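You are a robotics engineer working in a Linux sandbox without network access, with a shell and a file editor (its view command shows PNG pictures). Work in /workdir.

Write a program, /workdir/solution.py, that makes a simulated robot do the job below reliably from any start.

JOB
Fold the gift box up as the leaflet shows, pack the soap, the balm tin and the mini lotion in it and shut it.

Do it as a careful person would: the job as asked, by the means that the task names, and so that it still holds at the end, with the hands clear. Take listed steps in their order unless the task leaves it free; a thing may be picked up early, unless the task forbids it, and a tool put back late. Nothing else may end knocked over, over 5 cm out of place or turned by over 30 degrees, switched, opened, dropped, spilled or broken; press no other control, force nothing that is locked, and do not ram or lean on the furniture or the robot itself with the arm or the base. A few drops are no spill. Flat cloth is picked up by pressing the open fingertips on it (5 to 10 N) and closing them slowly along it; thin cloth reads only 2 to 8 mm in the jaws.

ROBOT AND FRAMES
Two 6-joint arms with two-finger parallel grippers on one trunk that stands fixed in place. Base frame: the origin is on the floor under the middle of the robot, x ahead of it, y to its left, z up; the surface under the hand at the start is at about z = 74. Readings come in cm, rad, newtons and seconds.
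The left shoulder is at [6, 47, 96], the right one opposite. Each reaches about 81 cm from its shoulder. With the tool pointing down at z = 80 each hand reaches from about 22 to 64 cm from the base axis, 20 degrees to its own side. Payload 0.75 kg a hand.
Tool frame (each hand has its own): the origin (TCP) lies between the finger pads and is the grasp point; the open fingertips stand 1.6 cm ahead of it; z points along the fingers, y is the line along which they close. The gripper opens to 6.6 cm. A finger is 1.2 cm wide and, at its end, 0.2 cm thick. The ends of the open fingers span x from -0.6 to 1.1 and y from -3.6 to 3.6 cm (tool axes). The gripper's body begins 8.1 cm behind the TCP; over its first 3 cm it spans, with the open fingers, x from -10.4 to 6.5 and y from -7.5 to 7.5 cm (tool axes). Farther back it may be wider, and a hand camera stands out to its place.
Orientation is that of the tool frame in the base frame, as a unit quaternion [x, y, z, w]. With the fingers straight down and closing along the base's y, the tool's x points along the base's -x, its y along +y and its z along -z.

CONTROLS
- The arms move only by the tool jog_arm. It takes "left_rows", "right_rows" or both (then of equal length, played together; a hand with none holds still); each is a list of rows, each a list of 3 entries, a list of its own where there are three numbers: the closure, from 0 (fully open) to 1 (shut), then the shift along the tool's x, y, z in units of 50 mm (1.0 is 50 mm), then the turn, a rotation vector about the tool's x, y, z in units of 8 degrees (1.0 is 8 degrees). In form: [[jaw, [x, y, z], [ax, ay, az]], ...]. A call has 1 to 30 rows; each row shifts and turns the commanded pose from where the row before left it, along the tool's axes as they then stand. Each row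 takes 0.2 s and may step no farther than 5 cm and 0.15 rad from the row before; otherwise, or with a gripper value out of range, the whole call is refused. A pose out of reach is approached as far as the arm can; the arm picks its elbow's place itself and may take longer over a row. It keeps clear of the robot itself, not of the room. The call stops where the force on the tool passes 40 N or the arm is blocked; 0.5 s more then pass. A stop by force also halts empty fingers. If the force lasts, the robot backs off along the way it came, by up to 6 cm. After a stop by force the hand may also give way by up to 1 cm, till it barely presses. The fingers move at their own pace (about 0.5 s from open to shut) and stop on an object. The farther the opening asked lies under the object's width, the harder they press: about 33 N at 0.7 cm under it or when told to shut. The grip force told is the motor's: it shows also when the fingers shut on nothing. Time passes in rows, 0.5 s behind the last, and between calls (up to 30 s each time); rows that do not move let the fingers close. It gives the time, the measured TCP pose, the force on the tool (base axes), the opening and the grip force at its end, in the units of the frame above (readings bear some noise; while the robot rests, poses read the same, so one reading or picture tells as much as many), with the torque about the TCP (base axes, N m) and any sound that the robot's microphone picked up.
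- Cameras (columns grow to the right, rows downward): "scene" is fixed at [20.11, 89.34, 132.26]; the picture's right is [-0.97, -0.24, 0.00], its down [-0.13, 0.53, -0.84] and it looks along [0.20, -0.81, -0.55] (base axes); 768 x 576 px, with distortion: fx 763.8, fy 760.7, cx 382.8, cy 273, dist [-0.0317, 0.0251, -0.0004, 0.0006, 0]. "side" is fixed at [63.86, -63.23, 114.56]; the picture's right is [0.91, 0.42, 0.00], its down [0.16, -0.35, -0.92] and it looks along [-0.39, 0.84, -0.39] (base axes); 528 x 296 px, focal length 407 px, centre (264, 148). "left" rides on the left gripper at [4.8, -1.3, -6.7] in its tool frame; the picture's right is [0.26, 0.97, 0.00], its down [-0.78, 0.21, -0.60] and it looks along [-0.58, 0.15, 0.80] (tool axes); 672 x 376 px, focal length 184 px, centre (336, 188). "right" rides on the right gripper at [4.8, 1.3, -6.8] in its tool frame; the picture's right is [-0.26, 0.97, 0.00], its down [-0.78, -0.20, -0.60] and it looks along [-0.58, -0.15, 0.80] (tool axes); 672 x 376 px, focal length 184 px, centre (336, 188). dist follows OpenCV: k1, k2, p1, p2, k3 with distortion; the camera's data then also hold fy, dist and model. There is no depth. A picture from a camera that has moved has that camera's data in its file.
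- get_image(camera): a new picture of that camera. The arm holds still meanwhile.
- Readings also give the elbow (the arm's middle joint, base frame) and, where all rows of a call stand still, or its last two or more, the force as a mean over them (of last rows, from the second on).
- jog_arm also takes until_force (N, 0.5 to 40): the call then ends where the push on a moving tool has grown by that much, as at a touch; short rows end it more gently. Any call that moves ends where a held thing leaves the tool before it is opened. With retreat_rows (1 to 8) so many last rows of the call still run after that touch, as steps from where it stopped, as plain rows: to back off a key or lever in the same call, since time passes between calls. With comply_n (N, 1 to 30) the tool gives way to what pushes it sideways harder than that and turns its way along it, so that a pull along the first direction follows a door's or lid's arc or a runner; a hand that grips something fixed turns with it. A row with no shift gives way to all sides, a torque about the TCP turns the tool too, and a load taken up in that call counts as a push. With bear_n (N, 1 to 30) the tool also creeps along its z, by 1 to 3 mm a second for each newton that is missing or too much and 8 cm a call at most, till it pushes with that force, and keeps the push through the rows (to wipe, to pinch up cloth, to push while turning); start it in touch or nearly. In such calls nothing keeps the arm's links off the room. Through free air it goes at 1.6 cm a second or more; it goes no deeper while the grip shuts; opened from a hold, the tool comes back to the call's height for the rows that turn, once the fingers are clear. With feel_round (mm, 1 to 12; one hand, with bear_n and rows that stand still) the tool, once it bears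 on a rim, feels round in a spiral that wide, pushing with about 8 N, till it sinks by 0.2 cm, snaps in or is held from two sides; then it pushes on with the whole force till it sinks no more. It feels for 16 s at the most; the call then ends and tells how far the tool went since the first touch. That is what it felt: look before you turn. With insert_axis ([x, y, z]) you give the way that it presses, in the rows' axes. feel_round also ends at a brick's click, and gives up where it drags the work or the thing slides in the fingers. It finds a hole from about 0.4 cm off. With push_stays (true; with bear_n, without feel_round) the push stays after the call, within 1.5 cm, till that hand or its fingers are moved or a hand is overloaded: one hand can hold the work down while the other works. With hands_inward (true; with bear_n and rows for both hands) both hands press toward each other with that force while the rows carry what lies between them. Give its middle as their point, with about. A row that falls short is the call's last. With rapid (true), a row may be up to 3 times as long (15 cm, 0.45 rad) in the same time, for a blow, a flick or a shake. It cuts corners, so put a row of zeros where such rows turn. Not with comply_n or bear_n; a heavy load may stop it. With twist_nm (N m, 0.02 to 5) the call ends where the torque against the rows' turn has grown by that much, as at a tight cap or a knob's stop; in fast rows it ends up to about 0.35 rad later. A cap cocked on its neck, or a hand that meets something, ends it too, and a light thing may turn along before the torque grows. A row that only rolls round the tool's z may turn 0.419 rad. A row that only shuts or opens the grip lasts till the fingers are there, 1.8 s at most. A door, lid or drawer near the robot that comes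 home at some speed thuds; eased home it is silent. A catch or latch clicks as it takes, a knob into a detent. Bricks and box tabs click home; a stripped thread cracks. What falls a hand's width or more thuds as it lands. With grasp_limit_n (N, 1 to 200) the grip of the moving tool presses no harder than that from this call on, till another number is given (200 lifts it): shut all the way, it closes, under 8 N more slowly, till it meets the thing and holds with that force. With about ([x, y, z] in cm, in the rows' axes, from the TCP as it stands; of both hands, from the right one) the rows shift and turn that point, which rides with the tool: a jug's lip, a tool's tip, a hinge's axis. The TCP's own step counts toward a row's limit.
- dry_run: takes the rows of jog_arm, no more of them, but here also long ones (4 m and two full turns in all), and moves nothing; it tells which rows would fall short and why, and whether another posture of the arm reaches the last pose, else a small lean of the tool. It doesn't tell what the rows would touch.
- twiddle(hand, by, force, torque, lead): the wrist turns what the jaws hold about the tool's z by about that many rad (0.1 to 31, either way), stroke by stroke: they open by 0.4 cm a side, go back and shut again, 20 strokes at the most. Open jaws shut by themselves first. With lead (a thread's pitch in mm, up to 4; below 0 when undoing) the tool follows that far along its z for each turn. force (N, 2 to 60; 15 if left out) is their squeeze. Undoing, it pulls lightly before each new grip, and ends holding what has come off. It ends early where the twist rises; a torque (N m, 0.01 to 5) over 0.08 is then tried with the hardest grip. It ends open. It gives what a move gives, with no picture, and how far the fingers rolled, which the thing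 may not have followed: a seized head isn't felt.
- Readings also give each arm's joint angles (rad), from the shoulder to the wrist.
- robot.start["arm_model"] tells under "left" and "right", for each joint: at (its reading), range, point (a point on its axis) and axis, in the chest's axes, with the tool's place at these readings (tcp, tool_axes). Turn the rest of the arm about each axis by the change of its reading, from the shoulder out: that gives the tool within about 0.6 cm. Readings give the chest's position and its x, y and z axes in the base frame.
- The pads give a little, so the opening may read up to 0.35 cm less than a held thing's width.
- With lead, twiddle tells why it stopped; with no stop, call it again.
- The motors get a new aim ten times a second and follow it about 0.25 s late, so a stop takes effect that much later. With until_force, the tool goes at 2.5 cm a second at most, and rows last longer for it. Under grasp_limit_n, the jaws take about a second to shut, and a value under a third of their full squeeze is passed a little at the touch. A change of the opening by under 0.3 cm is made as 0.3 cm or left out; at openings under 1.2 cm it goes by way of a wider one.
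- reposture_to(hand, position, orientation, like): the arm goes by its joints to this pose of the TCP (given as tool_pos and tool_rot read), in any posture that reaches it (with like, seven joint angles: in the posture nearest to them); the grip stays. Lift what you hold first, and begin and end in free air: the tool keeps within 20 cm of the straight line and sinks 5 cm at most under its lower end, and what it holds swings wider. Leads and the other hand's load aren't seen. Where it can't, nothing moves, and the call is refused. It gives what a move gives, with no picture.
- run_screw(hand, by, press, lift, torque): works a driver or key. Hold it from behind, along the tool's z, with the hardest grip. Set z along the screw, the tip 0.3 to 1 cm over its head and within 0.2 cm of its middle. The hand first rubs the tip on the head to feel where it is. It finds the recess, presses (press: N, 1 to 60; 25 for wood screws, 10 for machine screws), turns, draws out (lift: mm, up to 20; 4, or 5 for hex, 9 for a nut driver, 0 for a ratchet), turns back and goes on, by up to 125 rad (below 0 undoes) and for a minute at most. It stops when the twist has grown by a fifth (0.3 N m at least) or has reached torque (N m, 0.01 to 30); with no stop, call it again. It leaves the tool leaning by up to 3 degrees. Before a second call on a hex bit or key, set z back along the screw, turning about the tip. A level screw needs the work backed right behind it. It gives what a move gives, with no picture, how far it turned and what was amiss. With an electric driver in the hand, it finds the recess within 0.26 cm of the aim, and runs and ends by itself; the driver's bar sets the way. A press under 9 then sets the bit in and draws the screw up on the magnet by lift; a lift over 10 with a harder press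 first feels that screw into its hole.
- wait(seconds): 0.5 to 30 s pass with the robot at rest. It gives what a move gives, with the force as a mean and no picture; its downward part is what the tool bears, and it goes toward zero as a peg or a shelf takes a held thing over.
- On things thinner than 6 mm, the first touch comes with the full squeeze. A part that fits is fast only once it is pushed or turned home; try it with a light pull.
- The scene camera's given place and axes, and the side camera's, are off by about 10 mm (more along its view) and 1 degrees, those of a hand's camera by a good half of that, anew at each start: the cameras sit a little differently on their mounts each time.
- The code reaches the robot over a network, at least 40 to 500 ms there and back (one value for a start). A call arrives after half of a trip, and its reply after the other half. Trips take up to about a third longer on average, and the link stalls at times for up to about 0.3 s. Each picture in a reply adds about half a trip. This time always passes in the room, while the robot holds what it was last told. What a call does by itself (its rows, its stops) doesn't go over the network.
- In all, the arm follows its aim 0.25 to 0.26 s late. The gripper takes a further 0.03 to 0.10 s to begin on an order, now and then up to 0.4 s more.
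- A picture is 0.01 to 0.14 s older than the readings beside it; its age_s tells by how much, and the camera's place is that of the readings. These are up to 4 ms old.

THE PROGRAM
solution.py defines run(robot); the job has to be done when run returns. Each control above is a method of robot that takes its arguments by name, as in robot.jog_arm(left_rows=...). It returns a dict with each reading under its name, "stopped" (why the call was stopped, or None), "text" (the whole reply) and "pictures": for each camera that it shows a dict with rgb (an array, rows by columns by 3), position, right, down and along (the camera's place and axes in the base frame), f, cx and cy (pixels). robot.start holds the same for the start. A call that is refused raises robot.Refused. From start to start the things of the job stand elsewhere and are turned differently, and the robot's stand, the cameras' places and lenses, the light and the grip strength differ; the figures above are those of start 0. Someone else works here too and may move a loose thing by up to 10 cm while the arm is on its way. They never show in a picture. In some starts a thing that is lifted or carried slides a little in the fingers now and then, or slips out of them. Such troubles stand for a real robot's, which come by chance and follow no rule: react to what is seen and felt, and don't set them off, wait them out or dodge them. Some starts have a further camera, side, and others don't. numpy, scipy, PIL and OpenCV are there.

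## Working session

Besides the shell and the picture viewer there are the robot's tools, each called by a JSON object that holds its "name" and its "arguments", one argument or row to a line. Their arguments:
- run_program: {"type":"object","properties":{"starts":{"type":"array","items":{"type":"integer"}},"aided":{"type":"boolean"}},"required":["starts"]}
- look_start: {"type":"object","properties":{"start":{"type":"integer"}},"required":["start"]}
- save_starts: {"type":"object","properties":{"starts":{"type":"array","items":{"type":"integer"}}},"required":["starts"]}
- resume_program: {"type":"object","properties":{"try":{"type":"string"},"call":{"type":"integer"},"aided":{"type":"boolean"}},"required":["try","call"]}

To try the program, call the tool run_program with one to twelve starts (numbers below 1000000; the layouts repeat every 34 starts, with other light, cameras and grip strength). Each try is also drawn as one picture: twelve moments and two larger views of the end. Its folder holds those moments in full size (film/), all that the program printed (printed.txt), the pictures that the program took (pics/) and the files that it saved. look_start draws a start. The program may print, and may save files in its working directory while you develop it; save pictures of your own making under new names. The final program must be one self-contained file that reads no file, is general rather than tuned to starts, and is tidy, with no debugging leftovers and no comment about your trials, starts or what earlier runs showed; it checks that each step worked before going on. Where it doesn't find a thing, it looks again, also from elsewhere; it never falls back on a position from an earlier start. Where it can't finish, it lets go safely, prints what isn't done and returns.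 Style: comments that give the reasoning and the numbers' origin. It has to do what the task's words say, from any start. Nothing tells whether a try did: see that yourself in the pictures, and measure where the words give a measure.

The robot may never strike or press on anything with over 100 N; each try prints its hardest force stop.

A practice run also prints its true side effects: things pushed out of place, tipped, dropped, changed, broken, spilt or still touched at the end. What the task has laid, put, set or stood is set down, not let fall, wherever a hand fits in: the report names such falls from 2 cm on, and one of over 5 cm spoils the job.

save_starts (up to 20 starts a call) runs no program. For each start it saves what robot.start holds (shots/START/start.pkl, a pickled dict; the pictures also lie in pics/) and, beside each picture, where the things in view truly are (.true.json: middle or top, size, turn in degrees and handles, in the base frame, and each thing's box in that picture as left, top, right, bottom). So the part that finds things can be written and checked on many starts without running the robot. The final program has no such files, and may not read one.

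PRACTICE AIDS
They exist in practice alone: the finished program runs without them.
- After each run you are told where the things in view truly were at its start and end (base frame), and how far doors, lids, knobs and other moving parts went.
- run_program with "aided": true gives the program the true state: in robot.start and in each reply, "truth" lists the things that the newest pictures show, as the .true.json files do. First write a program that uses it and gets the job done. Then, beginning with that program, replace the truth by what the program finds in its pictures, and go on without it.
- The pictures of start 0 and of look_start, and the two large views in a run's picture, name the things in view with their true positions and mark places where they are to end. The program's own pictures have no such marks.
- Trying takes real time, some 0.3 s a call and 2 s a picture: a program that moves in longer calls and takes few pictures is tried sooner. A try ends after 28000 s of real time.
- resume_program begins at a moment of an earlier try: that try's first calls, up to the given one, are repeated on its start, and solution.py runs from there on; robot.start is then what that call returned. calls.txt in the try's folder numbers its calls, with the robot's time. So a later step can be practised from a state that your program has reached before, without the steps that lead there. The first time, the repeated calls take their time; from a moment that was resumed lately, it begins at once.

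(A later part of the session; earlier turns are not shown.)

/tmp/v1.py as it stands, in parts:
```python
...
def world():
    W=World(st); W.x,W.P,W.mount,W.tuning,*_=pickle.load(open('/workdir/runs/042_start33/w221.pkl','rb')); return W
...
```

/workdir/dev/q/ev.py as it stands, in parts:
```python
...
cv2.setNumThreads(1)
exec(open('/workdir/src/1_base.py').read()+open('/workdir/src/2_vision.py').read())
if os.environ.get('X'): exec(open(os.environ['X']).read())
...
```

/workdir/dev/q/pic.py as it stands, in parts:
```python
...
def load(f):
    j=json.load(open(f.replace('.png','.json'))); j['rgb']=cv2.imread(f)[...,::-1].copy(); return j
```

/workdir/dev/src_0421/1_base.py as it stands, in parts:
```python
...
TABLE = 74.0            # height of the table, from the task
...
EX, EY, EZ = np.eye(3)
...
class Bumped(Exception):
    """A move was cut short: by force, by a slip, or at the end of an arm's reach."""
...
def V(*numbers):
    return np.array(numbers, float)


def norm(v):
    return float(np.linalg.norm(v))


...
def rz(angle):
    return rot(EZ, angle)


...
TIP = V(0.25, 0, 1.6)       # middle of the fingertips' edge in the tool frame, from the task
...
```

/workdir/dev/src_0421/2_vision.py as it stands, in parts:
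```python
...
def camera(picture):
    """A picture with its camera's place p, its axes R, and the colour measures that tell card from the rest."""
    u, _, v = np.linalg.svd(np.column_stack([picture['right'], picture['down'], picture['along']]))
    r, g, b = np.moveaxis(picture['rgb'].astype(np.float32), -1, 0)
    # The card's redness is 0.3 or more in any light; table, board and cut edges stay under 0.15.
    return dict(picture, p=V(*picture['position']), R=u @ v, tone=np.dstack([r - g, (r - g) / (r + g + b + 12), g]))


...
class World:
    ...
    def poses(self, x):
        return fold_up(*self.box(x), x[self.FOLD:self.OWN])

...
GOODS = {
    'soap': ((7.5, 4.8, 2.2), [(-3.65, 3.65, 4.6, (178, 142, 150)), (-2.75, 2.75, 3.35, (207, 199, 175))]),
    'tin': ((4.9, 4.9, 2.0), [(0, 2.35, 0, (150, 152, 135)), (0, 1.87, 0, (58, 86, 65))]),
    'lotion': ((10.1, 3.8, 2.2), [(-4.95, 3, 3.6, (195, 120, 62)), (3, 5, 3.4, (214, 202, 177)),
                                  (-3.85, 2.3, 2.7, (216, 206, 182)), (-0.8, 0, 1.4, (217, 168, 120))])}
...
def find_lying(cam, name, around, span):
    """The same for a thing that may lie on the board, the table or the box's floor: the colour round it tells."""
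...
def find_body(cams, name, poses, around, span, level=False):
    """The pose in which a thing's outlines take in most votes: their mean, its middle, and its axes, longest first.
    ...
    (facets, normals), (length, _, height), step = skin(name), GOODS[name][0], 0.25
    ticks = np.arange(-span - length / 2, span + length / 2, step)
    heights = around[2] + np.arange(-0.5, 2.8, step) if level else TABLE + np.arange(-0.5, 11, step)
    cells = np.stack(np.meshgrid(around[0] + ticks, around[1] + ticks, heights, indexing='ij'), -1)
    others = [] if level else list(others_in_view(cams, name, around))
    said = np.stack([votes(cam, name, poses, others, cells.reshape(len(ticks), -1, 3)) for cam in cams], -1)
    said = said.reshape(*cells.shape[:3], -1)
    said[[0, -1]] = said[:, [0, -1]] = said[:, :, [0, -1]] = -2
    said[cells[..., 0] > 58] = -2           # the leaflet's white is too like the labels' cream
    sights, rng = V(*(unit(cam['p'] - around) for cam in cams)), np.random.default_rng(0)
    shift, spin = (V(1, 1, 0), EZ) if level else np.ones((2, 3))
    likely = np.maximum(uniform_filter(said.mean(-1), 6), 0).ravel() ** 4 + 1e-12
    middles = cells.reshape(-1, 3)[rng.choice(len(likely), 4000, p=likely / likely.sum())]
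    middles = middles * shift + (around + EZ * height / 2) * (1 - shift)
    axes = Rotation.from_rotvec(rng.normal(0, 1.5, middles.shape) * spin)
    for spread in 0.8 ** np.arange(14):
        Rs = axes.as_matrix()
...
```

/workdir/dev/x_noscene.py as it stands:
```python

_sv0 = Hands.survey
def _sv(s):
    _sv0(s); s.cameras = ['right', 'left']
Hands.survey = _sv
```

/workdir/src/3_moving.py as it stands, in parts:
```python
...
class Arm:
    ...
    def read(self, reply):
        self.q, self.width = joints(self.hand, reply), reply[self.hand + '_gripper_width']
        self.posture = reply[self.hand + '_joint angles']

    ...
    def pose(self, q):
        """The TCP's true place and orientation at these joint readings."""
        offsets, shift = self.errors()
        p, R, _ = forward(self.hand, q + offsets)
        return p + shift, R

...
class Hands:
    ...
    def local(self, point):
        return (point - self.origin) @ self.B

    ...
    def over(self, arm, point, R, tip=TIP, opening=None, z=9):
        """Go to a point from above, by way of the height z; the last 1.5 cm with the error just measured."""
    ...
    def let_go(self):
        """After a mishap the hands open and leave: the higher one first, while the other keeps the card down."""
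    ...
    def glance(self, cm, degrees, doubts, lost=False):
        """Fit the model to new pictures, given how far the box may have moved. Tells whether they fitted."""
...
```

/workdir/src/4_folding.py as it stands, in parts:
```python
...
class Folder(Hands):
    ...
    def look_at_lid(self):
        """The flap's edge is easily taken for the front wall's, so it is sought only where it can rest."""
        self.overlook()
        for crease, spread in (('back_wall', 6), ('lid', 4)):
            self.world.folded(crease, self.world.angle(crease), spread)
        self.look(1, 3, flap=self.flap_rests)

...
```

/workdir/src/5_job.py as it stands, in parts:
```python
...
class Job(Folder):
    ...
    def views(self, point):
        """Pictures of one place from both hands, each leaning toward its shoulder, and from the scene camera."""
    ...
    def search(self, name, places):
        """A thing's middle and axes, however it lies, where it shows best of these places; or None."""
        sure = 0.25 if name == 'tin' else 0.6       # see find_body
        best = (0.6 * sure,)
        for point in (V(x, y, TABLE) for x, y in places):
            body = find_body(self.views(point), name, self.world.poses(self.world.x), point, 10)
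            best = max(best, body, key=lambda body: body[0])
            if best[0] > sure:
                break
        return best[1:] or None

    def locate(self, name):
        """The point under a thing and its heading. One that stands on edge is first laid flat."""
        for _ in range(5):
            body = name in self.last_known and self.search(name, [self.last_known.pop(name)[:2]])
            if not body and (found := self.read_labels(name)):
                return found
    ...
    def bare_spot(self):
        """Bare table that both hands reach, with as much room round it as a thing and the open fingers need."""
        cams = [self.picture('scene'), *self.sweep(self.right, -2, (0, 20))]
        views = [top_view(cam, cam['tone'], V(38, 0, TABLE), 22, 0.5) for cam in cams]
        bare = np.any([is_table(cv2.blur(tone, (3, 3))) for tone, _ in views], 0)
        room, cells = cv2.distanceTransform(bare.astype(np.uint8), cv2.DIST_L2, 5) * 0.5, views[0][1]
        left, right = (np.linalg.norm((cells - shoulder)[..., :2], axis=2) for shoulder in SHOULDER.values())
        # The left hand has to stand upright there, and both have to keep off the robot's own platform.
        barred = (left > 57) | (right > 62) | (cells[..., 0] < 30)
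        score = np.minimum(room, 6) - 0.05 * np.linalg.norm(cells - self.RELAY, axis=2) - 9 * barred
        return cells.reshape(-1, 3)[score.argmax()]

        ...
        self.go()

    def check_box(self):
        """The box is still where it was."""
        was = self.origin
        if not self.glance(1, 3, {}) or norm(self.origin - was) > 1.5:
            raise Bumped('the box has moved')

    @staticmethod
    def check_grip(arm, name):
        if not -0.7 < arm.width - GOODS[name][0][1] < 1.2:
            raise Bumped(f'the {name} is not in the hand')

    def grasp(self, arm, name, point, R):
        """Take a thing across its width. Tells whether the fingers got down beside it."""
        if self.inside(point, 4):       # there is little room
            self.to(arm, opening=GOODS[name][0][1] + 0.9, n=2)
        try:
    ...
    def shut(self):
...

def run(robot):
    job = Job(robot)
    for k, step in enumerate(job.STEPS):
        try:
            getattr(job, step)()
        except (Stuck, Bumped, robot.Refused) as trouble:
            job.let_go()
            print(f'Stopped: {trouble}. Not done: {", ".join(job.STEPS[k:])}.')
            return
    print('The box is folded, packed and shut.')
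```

```bash
cd /workdir && dev/sum 098 | cut -c1-1500; n=$(grep -n "== .* pack" runs/098_start226/log.txt | cut -d: -f1); tail -n +$n runs/098_start226/log.txt | grep -v -E "lift_to|set_down" | cut -c1-150 | sed 's/| .*bw=.*//' | head -120
```

```text
## 098_start226 {'front wall': 2} {'L/L': 39, 'l!/l!': 12}
   cal SLLLLLLLl!RRRRRRRRS; #274 CHECK Rl!Rl!Rl!; #312 CHECK r!l!r!l!r!l!; #340 CHECK r!l!r!l!r!l!; #368 CHECK r!l!r!l!r!l!; #396 CHECK r!l!r!l!r!l!; #424 CHECK r!l!r!l!r!l!; #452 CHECK r!l!r!l!r!l!; #480 CHECK r!l!r!l!r!l!; #508 CHECK r!l!r!l!r!l!; #536 CHECK r!l!r!l!r!l!; #564 CHECK r!l!r!l!r!l!; #592 CHECK r!l!r!l!r!l!; STOPPED pack Stuck('the lotion does not lie flat') ['pack:1922', '_pg:2161', 'pack_good:1909', 'locate:1670']
## 098_start227 {'blank': 5, 'far side': 2, 'near side': 3, 'front wall': 3} {'L/L': 33, 'l!/l!': 3}
   #70 OFF fs+9; #218 swing<act2 BUMP row 12 (left hand): the held thing left the tool; #391 CHECK r!l!r!l!r!l!; #460 CHECK r!l!r!l!r!l!; #487 CHECK Rl!Rl!Rl!; FINISHED t=1122 bw=88 f=86 l=94 wt=88
== #239 t=642 pack
-- #239 t=642 pack soap
-- #239 t=642 try: the box does not stay in place
#240 slide<act2 r -3.9,-6.6,2.6 e 0.4,-0.1,0.6 F -4,-5,4 w0.86 g25 
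#241 act2<stand_box r -7.6,-6.4,8.7 e -0.3,-0.0,-0.3 F 1,-0,-2 w2.57 
#244 LOOK LRLRLR at 39.3,17.3,14.0 fw=90 wt=88 iw=92 bw=42 f=58 fs=89 ffe=90 fbe=87 gw=86 ns=89 nfe=90 nbe=87 nw=85  
#246 sweep<read_labels r -7.4,-24.1,20.8 e 0.0,0.0,-0.2 F 4,3,-1 
#247 FIND soap right span 26 z 74.8 43.1,-24.4,74.8 yaw 116 | 43.2,-24.7,75.9 yaw 116.0 T0
#250 sweep<bare_spot r -6.1,-18.4,21.3 e -0.1,-0.1,0.3 F -6,-5,-2 
#252 sweep<bare_spot r -5.8,-18.5,20.8 e 0.1,-0.2,-0.2 F 5,5,0 
#256 FIND soap right span 1.2 z 74.8 none | 46.2,-23.9,75.9 yaw 118.0 T0
#256 BODY soap n1 sc 0.89 45.6,-23.6,75.9 T0 | 46.2,-23.9,75.9 T0
#259 FIND soap right span 1.2 z 74.8 46.1,-23.7,74.8 yaw 118 | 46.2,-23.9,75.9 yaw 118.0 T0
#262 grasp<carry r -3.4,-41.4,1.5 e 0.0,0.0,0.0 F -1,0,7 w4.73 
#268 FIND soap right span 1.2 z 74.0 35.0,1.6,74.0 yaw 147 | 35.0,1.3,75.1 yaw 147.0 T0
#272 FIND soap left span 1.2 z 74.0 34.8,1.5,74.0 yaw 147 | 35.0,1.3,75.1 yaw 147.0 T0
#274 CHECK Rl!Rl!Rl!
#277 grasp<carry l -8.2,-13.9,0.6 e 0.2,0.1,-0.1 F 0,2,4 w4.73 
#285 FIND soap left span 1.2 z 74.3 36.6,15.2,74.3 yaw 14 | 36.7,15.2,75.4 yaw -166.0 T0
-- #285 t=719 pack tin
#287 sweep<read_labels r -7.5,-24.6,21.0 e -0.1,-0.4,-0.0 F -2,-3,-1 
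#288 FIND tin right span 26 z 74.8 51.2,-20.5,74.8 yaw -8 | 51.3,-20.7,75.8 yaw 100.0 T0
#291 sweep<bare_spot r -6.1,-18.3,21.2 e -0.1,0.1,0.2 F -6,-5,-3 
#293 sweep<bare_spot r -5.8,-18.4,20.8 e 0.2,-0.0,-0.2 F 5,5,1 
#297 FIND tin right span 1.2 z 74.8 51.2,-20.4,74.8 yaw -8 | 51.3,-20.7,75.8 yaw 100.0 T0
#300 grasp<carry r 2.3,-39.6,1.4 e 0.0,-0.1,-0.2 F -2,-1,3 w4.73 
#306 FIND tin right span 1.2 z 74.0 35.0,1.6,74.0 yaw -8 | 35.0,1.4,75.0 yaw 128.0 T0
#310 FIND tin left span 1.2 z 74.0 34.8,1.5,74.0 yaw -8 | 35.0,1.4,75.0 yaw 128.0 T0
#312 CHECK r!l!r!l!r!l!
#313 let_go<pack_good r -16.7,-36.5,23.8 e -0.0,-0.1,0.0 F 1,0,1 
#314 let_go<pack_good r -16.7,-36.5,23.8 e -0.0,-0.1,0.0 F 1,1,-0 
#316 let_go<pack_good l -7.9,-14.4,6.2 e -0.1,-0.2,-0.1 F 0,-1,-0 
#317 let_go<pack_good l -8.0,-14.5,20.0 e -0.1,-0.3,-0.0 F -0,-1,-1 
#322 LOOK LRLRLR at 39.3,17.2,13.9 fw=90 wt=88 iw=92 bw=43 f=59 fs=89 ffe=90 fbe=87 gw=86 ns=89 nfe=90 nbe=87 nw=85  
#324 views<search l -8.7,-12.0,22.9 e 0.1,0.2,-0.0 F -1,5,-0 
#326 views<search l -11.6,-3.4,20.0 e 0.2,-0.2,0.1 F 1,-3,-1 
#329 views<search r -12.6,-18.4,22.0 e -0.3,0.1,-0.2 F -4,-3,-1 
#331 views<search r -17.3,-23.6,18.9 e 0.1,-0.0,0.1 F 2,2,-1 
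#334 FIND soap left span 15 z 74.8 36.2,15.1,74.8 yaw 12 | 36.7,15.2,75.4 yaw -166.0 T0
#334 BODY tin n5 sc 0.57 35.0,1.6,75.1 T15 | 35.0,1.4,75.0 T0
#338 FIND tin left span 1.2 z 74.1 34.8,1.5,74.1 yaw -8 | 35.0,1.4,75.0 yaw 128.0 T0
#340 CHECK r!l!r!l!r!l!
#341 let_go<pack_good r -16.3,-36.2,24.0 e -0.0,0.2,0.3 F 3,2,0 
#342 let_go<pack_good r -16.3,-36.2,24.0 e -0.1,0.2,0.2 F 2,2,1 
#344 let_go<pack_good l -8.0,-14.2,6.3 e -0.2,-0.0,-0.1 F -2,2,-1 
#345 let_go<pack_good l -8.0,-14.3,19.9 e -0.3,-0.1,-0.1 F -1,-0,-2 
#350 LOOK LRLRLR at 39.3,17.2,14.0 fw=90 wt=88 iw=92 bw=43 f=58 fs=89 ffe=90 fbe=87 gw=86 ns=89 nfe=90 nbe=87 nw=85  
#352 views<search l -8.8,-12.1,22.9 e 0.0,0.2,-0.0 F -1,6,-2 
#354 views<search l -11.7,-3.3,19.9 e 0.1,-0.0,0.1 F 2,-3,1 
#357 views<search r -12.5,-18.3,22.0 e -0.1,0.1,-0.2 F -3,-2,-1 
#359 views<search r -17.4,-23.4,18.9 e 0.1,0.2,0.1 F 2,2,-0 
#362 FIND soap left span 15 z 74.8 36.3,15.0,74.8 yaw 14 | 36.7,15.2,75.4 yaw -166.0 T0
#362 BODY tin n5 sc 0.57 34.9,1.6,75.2 T11 | 35.0,1.4,75.0 T0
#366 FIND tin left span 1.2 z 74.2 34.7,1.6,74.2 yaw -8 | 35.0,1.4,75.0 yaw 128.0 T0
#368 CHECK r!l!r!l!r!l!
#369 let_go<pack_good r -16.5,-36.4,23.9 e -0.0,0.0,0.0 F 1,1,-0 
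#370 let_go<pack_good r -16.5,-36.3,23.9 e -0.1,0.0,0.0 F 2,0,-1 
#372 let_go<pack_good l -8.1,-14.2,6.4 e -0.1,-0.1,0.0 F -1,3,-1 
#373 let_go<pack_good l -8.2,-14.3,19.9 e -0.2,-0.1,-0.1 F 0,-1,-2 
#378 LOOK LRLRLR at 39.3,17.2,13.9 fw=91 wt=88 iw=92 bw=43 f=58 fs=89 ffe=90 fbe=87 gw=86 ns=89 nfe=90 nbe=87 nw=85  
#380 views<search l -8.7,-11.9,23.0 e 0.1,0.3,0.1 F -2,6,-2 
#382 views<search l -11.7,-3.3,20.0 e 0.1,-0.1,0.1 F 1,-4,-0 
#385 views<search r -12.5,-18.4,22.0 e -0.1,-0.0,-0.2 F -3,-3,-1 
#387 views<search r -17.5,-23.6,18.9 e -0.0,-0.1,0.1 F 3,2,-0 
#390 FIND soap left span 15 z 74.8 36.2,15.1,74.8 yaw 13 | 36.7,15.2,75.4 yaw -166.0 T0
#390 BODY tin n5 sc 0.59 34.9,1.5,75.1 T2 | 35.0,1.4,75.0 T0
#394 FIND tin left span 1.2 z 74.1 34.8,1.6,74.1 yaw -8 | 35.0,1.4,75.0 yaw 128.0 T0
#396 CHECK r!l!r!l!r!l!
#397 let_go<pack_good r -16.3,-36.2,24.0 e 0.2,0.1,0.1 F 2,2,-0 
#398 let_go<pack_good r -16.4,-36.2,24.1 e 0.2,0.1,0.1 F 2,2,-0 
#400 let_go<pack_good l -8.2,-14.2,6.1 e -0.1,0.0,-0.2 F -1,0,-0 
#401 let_go<pack_good l -8.2,-14.3,19.7 e -0.0,-0.0,-0.3 F 1,0,-2 
#406 LOOK LRLRLR at 39.3,17.2,13.9 fw=91 wt=88 iw=92 bw=42 f=58 fs=89 ffe=90 fbe=87 gw=86 ns=89 nfe=90 nbe=87 nw=85  
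#408 views<search l -8.6,-11.9,23.0 e 0.2,0.3,0.1 F -2,6,-2 
#410 views<search l -11.7,-3.2,20.0 e 0.1,-0.0,0.1 F 1,-2,0 
#413 views<search r -12.3,-18.4,22.1 e 0.0,-0.1,-0.1 F -3,-2,-1 
#415 views<search r -17.3,-23.5,18.9 e 0.1,-0.0,0.1 F 3,1,-1 
#418 FIND soap left span 15 z 74.8 36.2,15.1,74.8 yaw 12 | 36.7,15.2,75.4 yaw -166.0 T0
#418 BODY tin n5 sc 0.56 34.9,1.5,75.0 T23 | 35.0,1.4,75.0 T0
#422 FIND tin left span 1.2 z 74.0 34.9,1.6,74.0 yaw -8 | 35.0,1.4,75.0 yaw 128.0 T0
#424 CHECK r!l!r!l!r!l!
#425 let_go<pack_good r -16.5,-36.1,23.9 e -0.0,0.2,0.0 F 2,2,-1 
#426 let_go<pack_good r -16.5,-36.1,23.9 e -0.0,0.2,0.0 F 2,1,0 
#428 let_go<pack_good l -8.2,-14.3,6.2 e 0.1,0.1,-0.1 F -2,3,-1 
#429 let_go<pack_good l -8.2,-14.4,19.8 e 0.1,0.0,-0.2 F -1,-0,-3 
#434 LOOK LRLRLR at 39.3,17.3,14.0 fw=91 wt=88 iw=92 bw=43 f=58 fs=89 ffe=90 fbe=87 gw=86 ns=89 nfe=90 nbe=88 nw=85  
#436 views<search l -8.5,-11.9,22.9 e 0.2,0.4,0.1 F -2,6,-2 
#438 views<search l -11.6,-3.3,19.9 e 0.1,-0.1,0.0 F 1,-4,0 
#441 views<search r -12.2,-18.5,22.2 e 0.1,-0.1,0.0 F -3,-3,-1 
#443 views<search r -17.2,-23.5,18.8 e 0.2,0.0,-0.0 F 2,2,-0 
#446 FIND soap left span 15 z 74.8 36.3,15.1,74.8 yaw 14 | 36.7,15.2,75.4 yaw -166.0 T0
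#446 BODY tin n5 sc 0.56 35.0,1.5,75.1 T25 | 35.0,1.4,75.0 T0
#450 FIND tin left span 1.2 z 74.1 34.8,1.5,74.1 yaw -8 | 35.0,1.4,75.0 yaw 128.0 T0
#452 CHECK r!l!r!l!r!l!
#453 let_go<pack_good r -16.3,-36.3,24.1 e 0.2,0.1,0.1 F 3,2,0 
#454 let_go<pack_good r -16.3,-36.3,24.0 e 0.1,0.1,-0.0 F 3,2,1 
#456 let_go<pack_good l -8.0,-14.4,6.3 e -0.2,0.1,-0.2 F 0,0,-0 
#457 let_go<pack_good l -8.0,-14.4,19.7 e -0.1,0.0,-0.3 F -0,-1,-2 
#462 LOOK LRLRLR at 39.3,17.2,14.0 fw=91 wt=88 iw=92 bw=43 f=58 fs=89 ffe=90 fbe=87 gw=86 ns=89 nfe=90 nbe=88 nw=85  
#464 views<search l -8.8,-12.0,22.9 e 0.0,0.2,-0.0 F -2,4,-2 
#466 views<search l -11.7,-3.4,20.1 e 0.1,-0.2,0.2 F 1,-3,-1 
#469 views<search r -12.4,-18.5,22.1 e -0.0,-0.1,-0.1 F -3,-3,-1 
#471 views<search r -17.5,-23.5,18.9 e 0.0,0.0,0.1 F 3,2,-1 
#474 FIND soap left span 15 z 74.8 36.3,15.1,74.8 yaw 13 | 36.7,15.2,75.4 yaw -166.0 T0
#474 BODY tin n5 sc 0.56 34.8,1.4,75.2 T7 | 35.0,1.4,75.0 T0
#478 FIND tin left span 1.2 z 74.2 34.7,1.5,74.2 yaw -8 | 35.0,1.4,75.0 yaw 128.0 T0
#480 CHECK r!l!r!l!r!l!
#481 let_go<pack_good r -16.5,-36.3,23.9 e 0.0,0.1,0.1 F 2,2,-1 
#482 let_go<pack_good r -16.5,-36.3,24.0 e 0.0,0.1,0.1 F 1,1,0 
#484 let_go<pack_good l -8.2,-14.5,6.5 e -0.1,-0.2,0.1 F -2,4,-0 
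#485 let_go<pack_good l -8.4,-14.4,19.9 e -0.2,-0.1,-0.1 F -0,-0,-1 
#490 LOOK LRLRLR at 39.3,17.2,14.0 fw=91 wt=88 iw=92 bw=43 f=59 fs=89 ffe=90 fbe=87 gw=86 ns=89 nfe=90 nbe=88 nw=85  
#492 views<search l -8.7,-11.9,22.9 e 0.1,0.3,0.0 F -2,5,-2 
#494 views<search l -11.7,-3.4,19.9 e 0.1,-0.2,-0.0 F 2,-3,1 
#497 views<search r -12.5,-18.3,22.1 e -0.1,0.0,-0.1 F -2,-3,-2 
#499 views<search r -17.4,-23.4,18.9 e 0.0,0.1,0.0 F 3,2,-0 
#502 FIND soap left span 15 z 74.8 36.2,15.0,74.8 yaw 14 | 36.7,15.2,75.4 yaw -166.0 T0
#502 BODY tin n5 sc 0.60 35.0,1.6,75.3 T22 | 35.0,1.4,75.0 T0
#506 FIND tin left span 1.2 z 74.3 34.8,1.5,74.3 yaw -8 | 35.0,1.4,75.0 yaw 128.0 T0
#508 CHECK r!l!r!l!r!l!
```

```bash
cd /workdir && n=$(grep -n "pack lotion" runs/098_start226/log.txt | cut -d: -f1); tail -n +$n runs/098_start226/log.txt | grep -v -E "lift_to|set_down|views<" | cut -c1-150 | sed 's/| .*bw=.*//' | head -60; sed -n '/#214/,/#232/p' runs/098_start227/log.txt | cut -c1-220
```

```text
-- #602 t=1427 pack lotion
#604 sweep<read_labels r -7.5,-24.1,20.9 e -0.2,0.1,-0.0 F -3,-3,-0 
#605 FIND lotion right span 26 z 74.8 59.0,-18.5,74.8 yaw 287 | 59.8,-18.7,75.9 yaw -165.0 T0
#608 sweep<bare_spot r -5.9,-18.3,21.3 e -0.0,0.0,0.3 F -5,-4,-2 
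#610 sweep<bare_spot r -5.7,-18.4,20.7 e 0.2,-0.1,-0.3 F 4,4,-0 
#614 FIND lotion right span 1.2 z 74.8 59.7,-18.3,74.8 yaw 284 | 59.8,-18.7,75.9 yaw -165.0 T0
#617 grasp<carry r 11.3,-39.3,1.5 e 0.0,0.1,0.0 F 4,-0,8 w3.60 
#620 over<lower r -7.6,-13.8,2.8 e 0.4,0.5,1.6 F -4,-3,16 w3.60 
#626 let_go<pack_good l -1.6,24.1,23.9 e 0.1,-0.1,-0.1 F -1,2,-0 
#627 let_go<pack_good l -1.6,24.1,23.9 e 0.1,-0.1,-0.1 F -1,2,-0 
#629 let_go<pack_good r 11.3,-39.3,10.6 e 0.3,0.1,0.1 F 2,1,0 w5.98 
#630 let_go<pack_good r 10.6,-39.1,15.9 e 0.2,0.4,0.5 F 4,1,-1 w5.98 
#634 LOOK LRLRLR at 39.4,17.2,14.1 fw=91 wt=88 iw=92 bw=43 f=58 fs=89 ffe=90 fbe=87 gw=86 ns=89 nfe=90 nbe=88 nw=85  
#642 BODY lotion n3 sc 0.44 57.6,-19.3,78.2 T68 | 59.9,-18.8,75.9 T0
#646 shove<locate r 8.4,-39.6,9.8 e -0.1,0.2,-0.2 F 0,-0,-2 w0.00 
#649 LOOK Lr!Lr!Lr! at 39.3,17.2,14.0 fw=91 wt=88 iw=92 bw=43 f=59 fs=89 ffe=90 fbe=87 gw=86 ns=89 nfe=90 nbe=87 nw=85  
#657 BODY lotion n3 sc 0.44 57.4,-19.6,77.8 T66 | 59.9,-18.8,75.9 T0
#661 shove<locate r 8.3,-40.1,9.8 e 0.0,-0.1,-0.2 F 0,-1,-2 w0.00 
#664 LOOK Lr!Lr!Lr! at 39.3,17.2,14.0 fw=91 wt=88 iw=92 bw=42 f=58 fs=89 ffe=90 fbe=87 gw=86 ns=89 nfe=90 nbe=87 nw=85  
#672 BODY lotion n3 sc 0.45 57.6,-19.5,77.5 T68 | 59.9,-18.8,75.9 T0
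#676 shove<locate r 8.5,-40.0,10.0 e 0.1,-0.0,-0.0 F 1,0,-2 w0.00 
#679 LOOK Lr!Lr!Lr! at 39.3,17.2,14.0 fw=91 wt=88 iw=92 bw=42 f=58 fs=89 ffe=90 fbe=87 gw=86 ns=89 nfe=90 nbe=87 nw=85  
#687 BODY lotion n3 sc 0.42 57.5,-19.5,77.5 T66 | 59.9,-18.8,75.9 T0
#691 shove<locate r 8.4,-39.7,9.8 e -0.1,0.3,-0.2 F 0,-0,-1 w0.00 
#694 LOOK Lr!Lr!Lr! at 39.3,17.1,14.0 fw=91 wt=88 iw=92 bw=42 f=59 fs=89 ffe=90 fbe=87 gw=86 ns=89 nfe=90 nbe=87 nw=85  
#702 BODY lotion n3 sc 0.44 57.5,-19.5,77.5 T66 | 59.9,-18.8,75.9 T0
#706 shove<locate r 8.4,-40.2,9.7 e 0.1,-0.2,-0.3 F 1,-0,-3 w0.00 
#709 LOOK Lr!Lr!Lr! at 39.3,17.2,14.0 fw=91 wt=88 iw=92 bw=43 f=58 fs=89 ffe=90 fbe=87 gw=86 ns=88 nfe=90 nbe=87 nw=85  
STOPPED pack Stuck('the lotion does not lie flat') ['pack:1922', '_pg:2161', 'pack_good:1909', 'locate:1670']
#710 let_go<run l 0.3,11.9,24.3 e -0.1,-0.1,0.1 F 1,-0,-1 
#711 let_go<run l 0.2,11.9,24.3 e -0.1,-0.0,0.1 F 1,0,0 
#713 let_go<run r 8.5,-40.0,10.1 e 0.0,0.0,0.2 F -2,0,0 w1.49 g0 
#714 let_go<run r 6.9,-40.5,14.4 e 0.1,-0.0,-0.2 F 5,2,-1 w2.64 
#214 slide<act2 l -8.8,0.1,2.0 e 0.1,0.1,0.1 F 3,-1,-2 w0.20 | 0.0,0.4,-1.0 fbe=87 ffe=86 fs=85 nbe=86 nfe=87 ns=85  
#217 hold<act2 r 5.3,-15.4,0.1 e -0.2,-0.1,-0.2 F -8,-10,20 w0.00 | -0.2,0.5,0.0 fbe=87 ffe=86 fs=85 nbe=86 nfe=87 ns=86  
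#218 swing<act2 l -9.7,-6.5,7.2 e -0.8,0.2,-0.1 F -2,3,1 w0.00 | -0.5,0.6,1.0 T1 fbe=87 ffe=85 fs=85 nbe=86 nfe=86 ns=84 stopped in row 12 (left hand): the held thing left the tool; the commanded pose is now the measured
#219 let_go<crease_front l -10.1,-6.6,7.1 e -0.4,-0.1,-0.0 F 2,-2,-2 w1.51 | -0.5,0.6,1.0 T1 fbe=87 ffe=85 fs=85 nbe=86 nfe=86 ns=84  
#220 let_go<crease_front l -10.2,-9.7,20.6 e -0.4,-0.1,0.6 F 1,1,-2 w2.61 | -0.5,0.6,1.0 T1 fbe=87 ffe=85 fs=85 nbe=86 nfe=86 ns=84  
#222 let_go<crease_front r 5.5,-15.1,0.6 e 0.2,-0.0,0.4 F -0,-0,-2 w1.48 g0 | -0.7,0.7,0.0 T1 fbe=87 ffe=85 fs=85 nbe=86 nfe=86 ns=84  
#223 let_go<crease_front r 4.1,-16.9,13.1 e 0.0,0.2,1.1 F -0,-1,-2 w2.58 | -0.8,0.8,-1.0 fbe=87 ffe=85 fs=85 fw=10 nbe=86 nfe=86 ns=84  
#228 LOOK LRLRLR at 40.6,22.4,1.4 fw=7  | -0.1,-0.1,-0.4 fbe=87 ffe=85 fs=85 fw=10? nbe=86 nfe=86? ns=84
-- #228 t=490 try: the front wall does not stay folded
#232 pinch<act2 l -8.9,-0.1,1.8 e 0.0,-0.1,-0.1 F -3,2,3 w0.20 | -0.1,-0.2,-0.4 fbe=87 ffe=85 fs=85 fw=10 nbe=86 nfe=86 ns=86  
```

```bash
cd /workdir && cat > dev/q/lab.py <<'E'
import sys,glob,pickle,time,numpy as np
exec(''.join(open(f).read() for f in sorted(glob.glob('/workdir/src/*.py'))))
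cv2.setNumThreads(1)
fs=sorted(glob.glob('/workdir/runs/*/b[0-9]*.pkl'))[int(sys.argv[1])::2]
for f in fs:
    try: E=pickle.load(open(f,'rb'))
    except Exception: continue
    if E.get('level') or 'around' not in E or len(E['cams'])<2: continue
    if '098_start226' in f and E['name']=='tin': continue
    cams=[dict(c,tone=camera(c)['tone']) for c in E['cams']]; t=time.time()
    L=[r for c in cams if (r:=find_lying(c,E['name'],E['around'],10))]
    tr=V(*E['T']['centre'])-V(*E['t0'][:2],0)
    if L: print(f[14:],E['name'],'T',E['T']['tilt'],'z',tr[2],len(cams),' '.join('(%.1f,%.1f)'%tuple((u-tr)[:2]) for u,_ in L),'%.1fs'%(time.time()-t))
    else: print(f[14:],E['name'],'T',E['T']['tilt'],'none')
E
(python3 dev/q/lab.py 0 > /tmp/l0 & python3 dev/q/lab.py 1 > /tmp/l1; wait); cat /tmp/l0 /tmp/l1 | grep -c none; cat /tmp/l0 /tmp/l1 | grep none | awk '{print $2,$4}' | sort | uniq -c | awk '{printf "%s %s x%s; ",$2,$3,$1}'; echo; cat /tmp/l0 /tmp/l1 | grep -v none | sort -k4 -n
```

```text
76
soap 180 x5; soap 90 x9; tin 180 x3; tin 69 x11; tin 87 x29; tin 95 x9; tin 96 x9; tin 99 x1; 
075_start146/b455.pkl lotion T 0 z 77.6 4 (0.4,-0.2) (0.9,-0.6) (1.2,1.7) (0.9,-1.3) 7.6s
075_start146/b472.pkl lotion T 0 z 77.6 4 (0.4,-0.5) (0.9,-0.7) (1.1,1.3) (0.9,-1.2) 7.6s
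075_start146/b489.pkl lotion T 0 z 77.6 4 (0.3,-0.5) (0.9,-0.7) (0.8,1.1) (0.9,-1.3) 7.7s
075_start146/b506.pkl lotion T 0 z 77.6 4 (0.3,-0.4) (0.9,-0.7) (0.7,1.0) (1.2,-1.8) 7.6s
075_start146/b523.pkl lotion T 0 z 77.6 4 (0.3,-0.4) (0.9,-0.7) (0.7,1.0) (1.2,-1.8) 9.2s
076_start146/b665.pkl lotion T 0 z 77.6 4 (0.4,-0.1) (1.3,-0.8) (1.3,1.8) (1.3,-1.7) 7.2s
078_start146/b452.pkl lotion T 0 z 75.1 5 (-0.1,0.2) (-0.1,0.5) (-0.1,0.1) (-0.3,-0.7) (0.1,0.6) 7.8s
080_start143/b418.pkl tin T 0 z 75.0 4 (-0.2,-0.1) (-0.2,0.1) (0.0,-0.0) (-0.1,-0.0) 2.0s
080_start143/b485.pkl lotion T 0 z 75.1 5 (-0.2,-0.4) (-0.1,-0.1) (-0.1,-0.4) (-0.1,-0.5) 9.3s
080_start143/b508.pkl lotion T 0 z 75.1 5 (-0.3,-0.1) (-0.1,-0.2) (-0.1,-0.5) (-0.2,-0.4) 8.5s
080_start143/b540.pkl lotion T 0 z 75.1 5 (-0.3,-0.0) (-0.4,0.4) (-0.1,-0.1) (-0.1,-0.3) (-0.1,-0.3) 8.6s
081_start209/b308.pkl tin T 0 z 75.0 5 (0.2,-0.2) (0.2,-0.4) (0.2,-0.1) (0.2,-0.1) (0.1,0.0) 2.7s
088_start200/b304.pkl soap T 0 z 75.1 5 (0.1,0.2) (-0.0,0.3) (0.3,0.1) (0.2,-0.1) 5.2s
088_start211/b316.pkl tin T 0 z 75.8 4 (-0.3,0.0) (0.2,0.1) (0.1,0.0) 2.2s
091_start217/b357.pkl tin T 0 z 75.0 5 (-0.1,-0.2) (-0.1,-0.1) (0.0,0.0) (0.0,-0.1) (0.0,-0.1) 2.6s
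091_start219/b356.pkl tin T 0 z 75.0 5 (0.0,-0.0) (0.0,0.2) (0.1,0.1) 2.5s
098_start226/b642.pkl lotion T 0 z 75.9 3 (-0.4,0.2) (-0.7,0.0) (-0.5,0.5) 5.0s
098_start226/b657.pkl lotion T 0 z 75.9 3 (-0.5,0.1) (-0.8,-0.1) 5.5s
098_start226/b672.pkl lotion T 0 z 75.9 3 (-0.5,0.1) (-0.8,-0.1) 5.6s
098_start226/b687.pkl lotion T 0 z 75.9 3 (-0.4,0.2) (-0.8,-0.0) 5.4s
098_start226/b702.pkl lotion T 0 z 75.9 3 (-0.5,0.1) (-0.9,-0.1) (-0.5,0.5) 5.8s
098_start227/b413.pkl tin T 0 z 75.0 5 (-0.2,0.1) (-0.2,0.1) (0.1,0.2) (0.2,0.2) (-0.0,0.2) 3.0s
098_start227/b481.pkl lotion T 0 z 75.1 5 (-0.1,0.1) (-0.1,0.3) (-0.0,0.1) (-0.4,-0.9) (-0.0,1.5) 8.9s
074_start146/b420.pkl lotion T 3 z 80.1 5 (2.2,-4.2) 11.9s
081_start203/b351.pkl lotion T 6 z 75.5 4 (0.1,-0.4) (-0.4,0.1) (-0.6,-0.2) 7.1s
076_start146/b373.pkl tin T 68 z 78.6 4 (2.1,-2.9) 2.5s
076_start146/b404.pkl tin T 69 z 78.6 5 (2.1,-3.0) 2.8s
078_start146/b286.pkl soap T 90 z 76.7 5 (-0.0,1.0) 5.2s
078_start146/b303.pkl soap T 90 z 76.7 4 (0.0,0.9) 4.7s
078_start146/b481.pkl lotion T 180 z 75.1 5 (-0.3,0.4) (-0.4,0.7) (-0.2,0.3) (-0.6,-0.4) (-0.1,0.6) 7.0s
```

```bash
cd /workdir && python3 - <<'E'
p='src/5_job.py'; s=open(p).read()
old=s[s.index("        for point in (V(x, y, TABLE) for x, y in places):"):s.index("        return best[1:] or None")]
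new='''        for point in (V(x, y, TABLE) for x, y in places):
            cams = self.views(point)
            body = find_body(cams, name, self.world.poses(self.world.x), point, 10)
            best = max(best, body, key=lambda body: body[0])
            if best[0] > sure:
                break
            # Near the leaflet the colours tell little; a label that two views put in one place lies flat there.
            labels = filter(None, (find_lying(cam, name, point, 10) for cam in cams))
            for (under, yaw), (again, _) in itertools.combinations(labels, 2):
                if norm(under - again) < 0.6:
                    return under + EZ * GOODS[name][0][2] / 2, rz(yaw)
'''
s=s.replace(old,new)
old=s[s.index("    def check_box(self):"):s.index("    @staticmethod\n    def check_grip")]
new='''    def check_box(self):
        """The box is still where it was. If it doesn't show, the left hand rises for a look and comes back."""
        was, (p, R) = self.origin, self.left.pose(self.left.meant)
        hidden = not self.glance(1, 3, {})
        if hidden:
            self.look_at_lid()
        if norm(self.origin - was) > 1.5:
            raise Bumped('the box has moved')
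        if hidden:
            self.over(self.left, self.local(p + R @ TIP), self.B.T @ R, z=12)

'''
s=s.replace(old,new)
old='''        room, cells = cv2.distanceTransform(bare.astype(np.uint8), cv2.DIST_L2, 5) * 0.5, views[0][1]
'''
new='''        cells = views[0][1]
        if tin := find_lying(cams[1], 'tin', self.RELAY, 15):       # it is as green as the table
            bare &= np.linalg.norm(cells - tin[0], axis=2) > 3
        room = cv2.distanceTransform(bare.astype(np.uint8), cv2.DIST_L2, 5) * 0.5
'''
assert old in s; s=s.replace(old,new)
open(p,'w').write(s)
E
dev/mk runs/098_start226/w285.pkl dev/x_noscene.py; ls runs/098_start226/w*.pkl | tail -30 | tr '\n' ' '
```

```text
runs/098_start226/w0.pkl runs/098_start226/w103.pkl runs/098_start226/w117.pkl runs/098_start226/w126.pkl runs/098_start226/w135.pkl runs/098_start226/w144.pkl runs/098_start226/w163.pkl runs/098_start226/w182.pkl runs/098_start226/w199.pkl runs/098_start226/w213.pkl runs/098_start226/w225.pkl runs/098_start226/w239.pkl runs/098_start226/w285.pkl runs/098_start226/w40.pkl runs/098_start226/w49.pkl runs/098_start226/w58.pkl runs/098_start226/w602.pkl runs/098_start226/w82.pkl 
```

{"name": "resume_program", "arguments": {
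  "try": "runs/098_start226",
  "call": 285,
  "aided": true
}}

```text
start 226: the program ran to its end; ended at 946 s after 113 calls; force stops 0; side effects: none; picture: runs/099_start226/film.png
truly, at the start (base frame, cm): gift box middle [33.9, 11.4, 74.1], turned 14.0 degrees; soap middle [42.7, -24.2, 75.9], turned 116.0 degrees; gift box inside top [33.8, 11.6, 74.3], turned 14.0 degrees; balm tin middle [50.7, -20.2, 75.8], turned 100.0 degrees; mini lotion middle [59.3, -18.2, 75.9], turned -165.0 degrees; parts board middle [51.0, -21.2, 74.4], turned 110.0 degrees; gift box inner wall middle [37.4, -3.0, 74.1], turned to 0.0 degrees (shut 90.0, open 0.0); gift box wall top middle [36.8, -0.3, 74.1], turned to -0.0 degrees (shut 90.0, open 0.0); gift box left side middle [23.1, 8.8, 74.1], turned to 0.0 degrees (shut 90.0, open 0.0); gift box front wall middle [36.1, 2.3, 74.1], turned to -0.0 degrees (shut 90.0, open 0.0); gift box left back ear middle [21.0, 17.8, 74.1], turned to 0.0 degrees (shut 90.0, open 0.0); gift box left front ear middle [25.4, -0.5, 74.1], turned to -0.0 degrees (shut 90.0, open 0.0); gift box back wall middle [31.7, 20.4, 74.1], turned to -0.0 degrees (shut 90.0, open 0.0); gift box right front ear middle [46.9, 4.8, 74.1], turned to -0.0 degrees (shut 90.0, open 0.0); gift box left lid wing middle [19.8, 26.9, 74.1], turned to 0.0 degrees (shut 90.0, open 0.0); gift box right side middle [44.6, 14.0, 74.1], turned to 0.0 degrees (shut 90.0, open 0.0)
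truly, at the end (base frame, cm): gift box middle [39.0, 17.8, 74.1], turned 14.0 degrees; soap middle [36.3, 15.5, 75.4], turned -166.0 degrees; gift box inside top [38.9, 18.0, 74.3], turned 14.0 degrees; balm tin middle [43.9, 17.7, 75.3], turned -158.0 degrees; mini lotion middle [38.8, 21.8, 75.4], turned -76.0 degrees; gift box back wall middle [37.3, 24.6, 76.6], turned to 87.4 degrees (shut 90.0, open 0.0); gift box left back ear middle [31.6, 22.7, 76.6], turned to 89.5 degrees (shut 90.0, open 0.0); gift box right back ear middle [43.2, 25.7, 76.6], turned to 89.5 degrees (shut 90.0, open 0.0); gift box lid middle [38.8, 18.5, 78.9], turned to 92.7 degrees (shut 90.0, open 0.0); parts board middle [51.0, -21.2, 74.4], turned 110.0 degrees; gift box left lid wing middle [30.9, 16.2, 77.1], turned to 87.7 degrees (shut 90.0, open 0.0); gift box right lid wing middle [46.9, 20.2, 77.1], turned to 87.7 degrees (shut 90.0, open 0.0); gift box left side middle [30.6, 15.7, 76.6], turned to 89.2 degrees (shut 90.0, open 0.0); gift box right side middle [47.4, 19.9, 76.6], turned to 89.2 degrees (shut 90.0, open 0.0); gift box wall top middle [40.6, 11.4, 79.0], turned to 88.5 degrees (shut 90.0, open 0.0); gift box lid flap middle [40.4, 12.2, 77.0], turned to 87.0 degrees (shut 90.0, open 0.0)
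truly, parts that move: gift box inner wall turns from 90 (shut) to 0 (open) degrees: 0 at the start, 0 to 107.9 on the way, 90.7 at the end; gift box wall top turns from 90 (shut) to 0 (open) degrees: -0 at the start, -0.2 to 97.1 on the way, 88.5 at the end; gift box left side turns from 90 (shut) to 0 (open) degrees: 0 at the start, 0 to 143.5 on the way, 89.2 at the end; gift box front wall turns from 90 (shut) to 0 (open) degrees: -0 at the start, -0.4 to 90.6 on the way, 89.4 at the end; gift box left back ear turns from 90 (shut) to 0 (open) degrees: 0 at the start, -20.9 to 149.9 on the way, 89.5 at the end; gift box left front ear turns from 90 (shut) to 0 (open) degrees: -0 at the start, -20.9 to 150.3 on the way, 89.6 at the end; gift box back wall turns from 90 (shut) to 0 (open) degrees: -0 at the start, -1.4 to 90.5 on the way, 87.4 at the end; gift box right front ear turns from 90 (shut) to 0 (open) degrees: -0 at the start, -19.6 to 150.1 on the way, 89.6 at the end
finished
```

```bash
cd /workdir && python3 - <<'E'
p='src/5_job.py'; s=open(p).read()
old=s[s.index("def run(robot):"):]
new='''def run(robot):
    job = Job(robot)
    for k, step in enumerate(job.STEPS):
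        try:
            getattr(job, step)()
        except Exception as trouble:        # whatever it is, the hands must not stay on the box
            with contextlib.suppress(robot.Refused):
                job.let_go()
            print(f'Stopped: {trouble}. Not done: {", ".join(job.STEPS[k:]).replace("_", " ")}.')
            return
    print('The box is folded, packed and shut.')
'''
s=s.replace(old,new)
open(p,'w').write(s)
p='src/2_vision.py'; s=open(p).read()
s=s.replace("# the leaflet's white is too like the labels' cream","# at the end of the reach the leaflet's white passes for a label")
open(p,'w').write(s)
E
dev/mk
```

```text
(no output)
```

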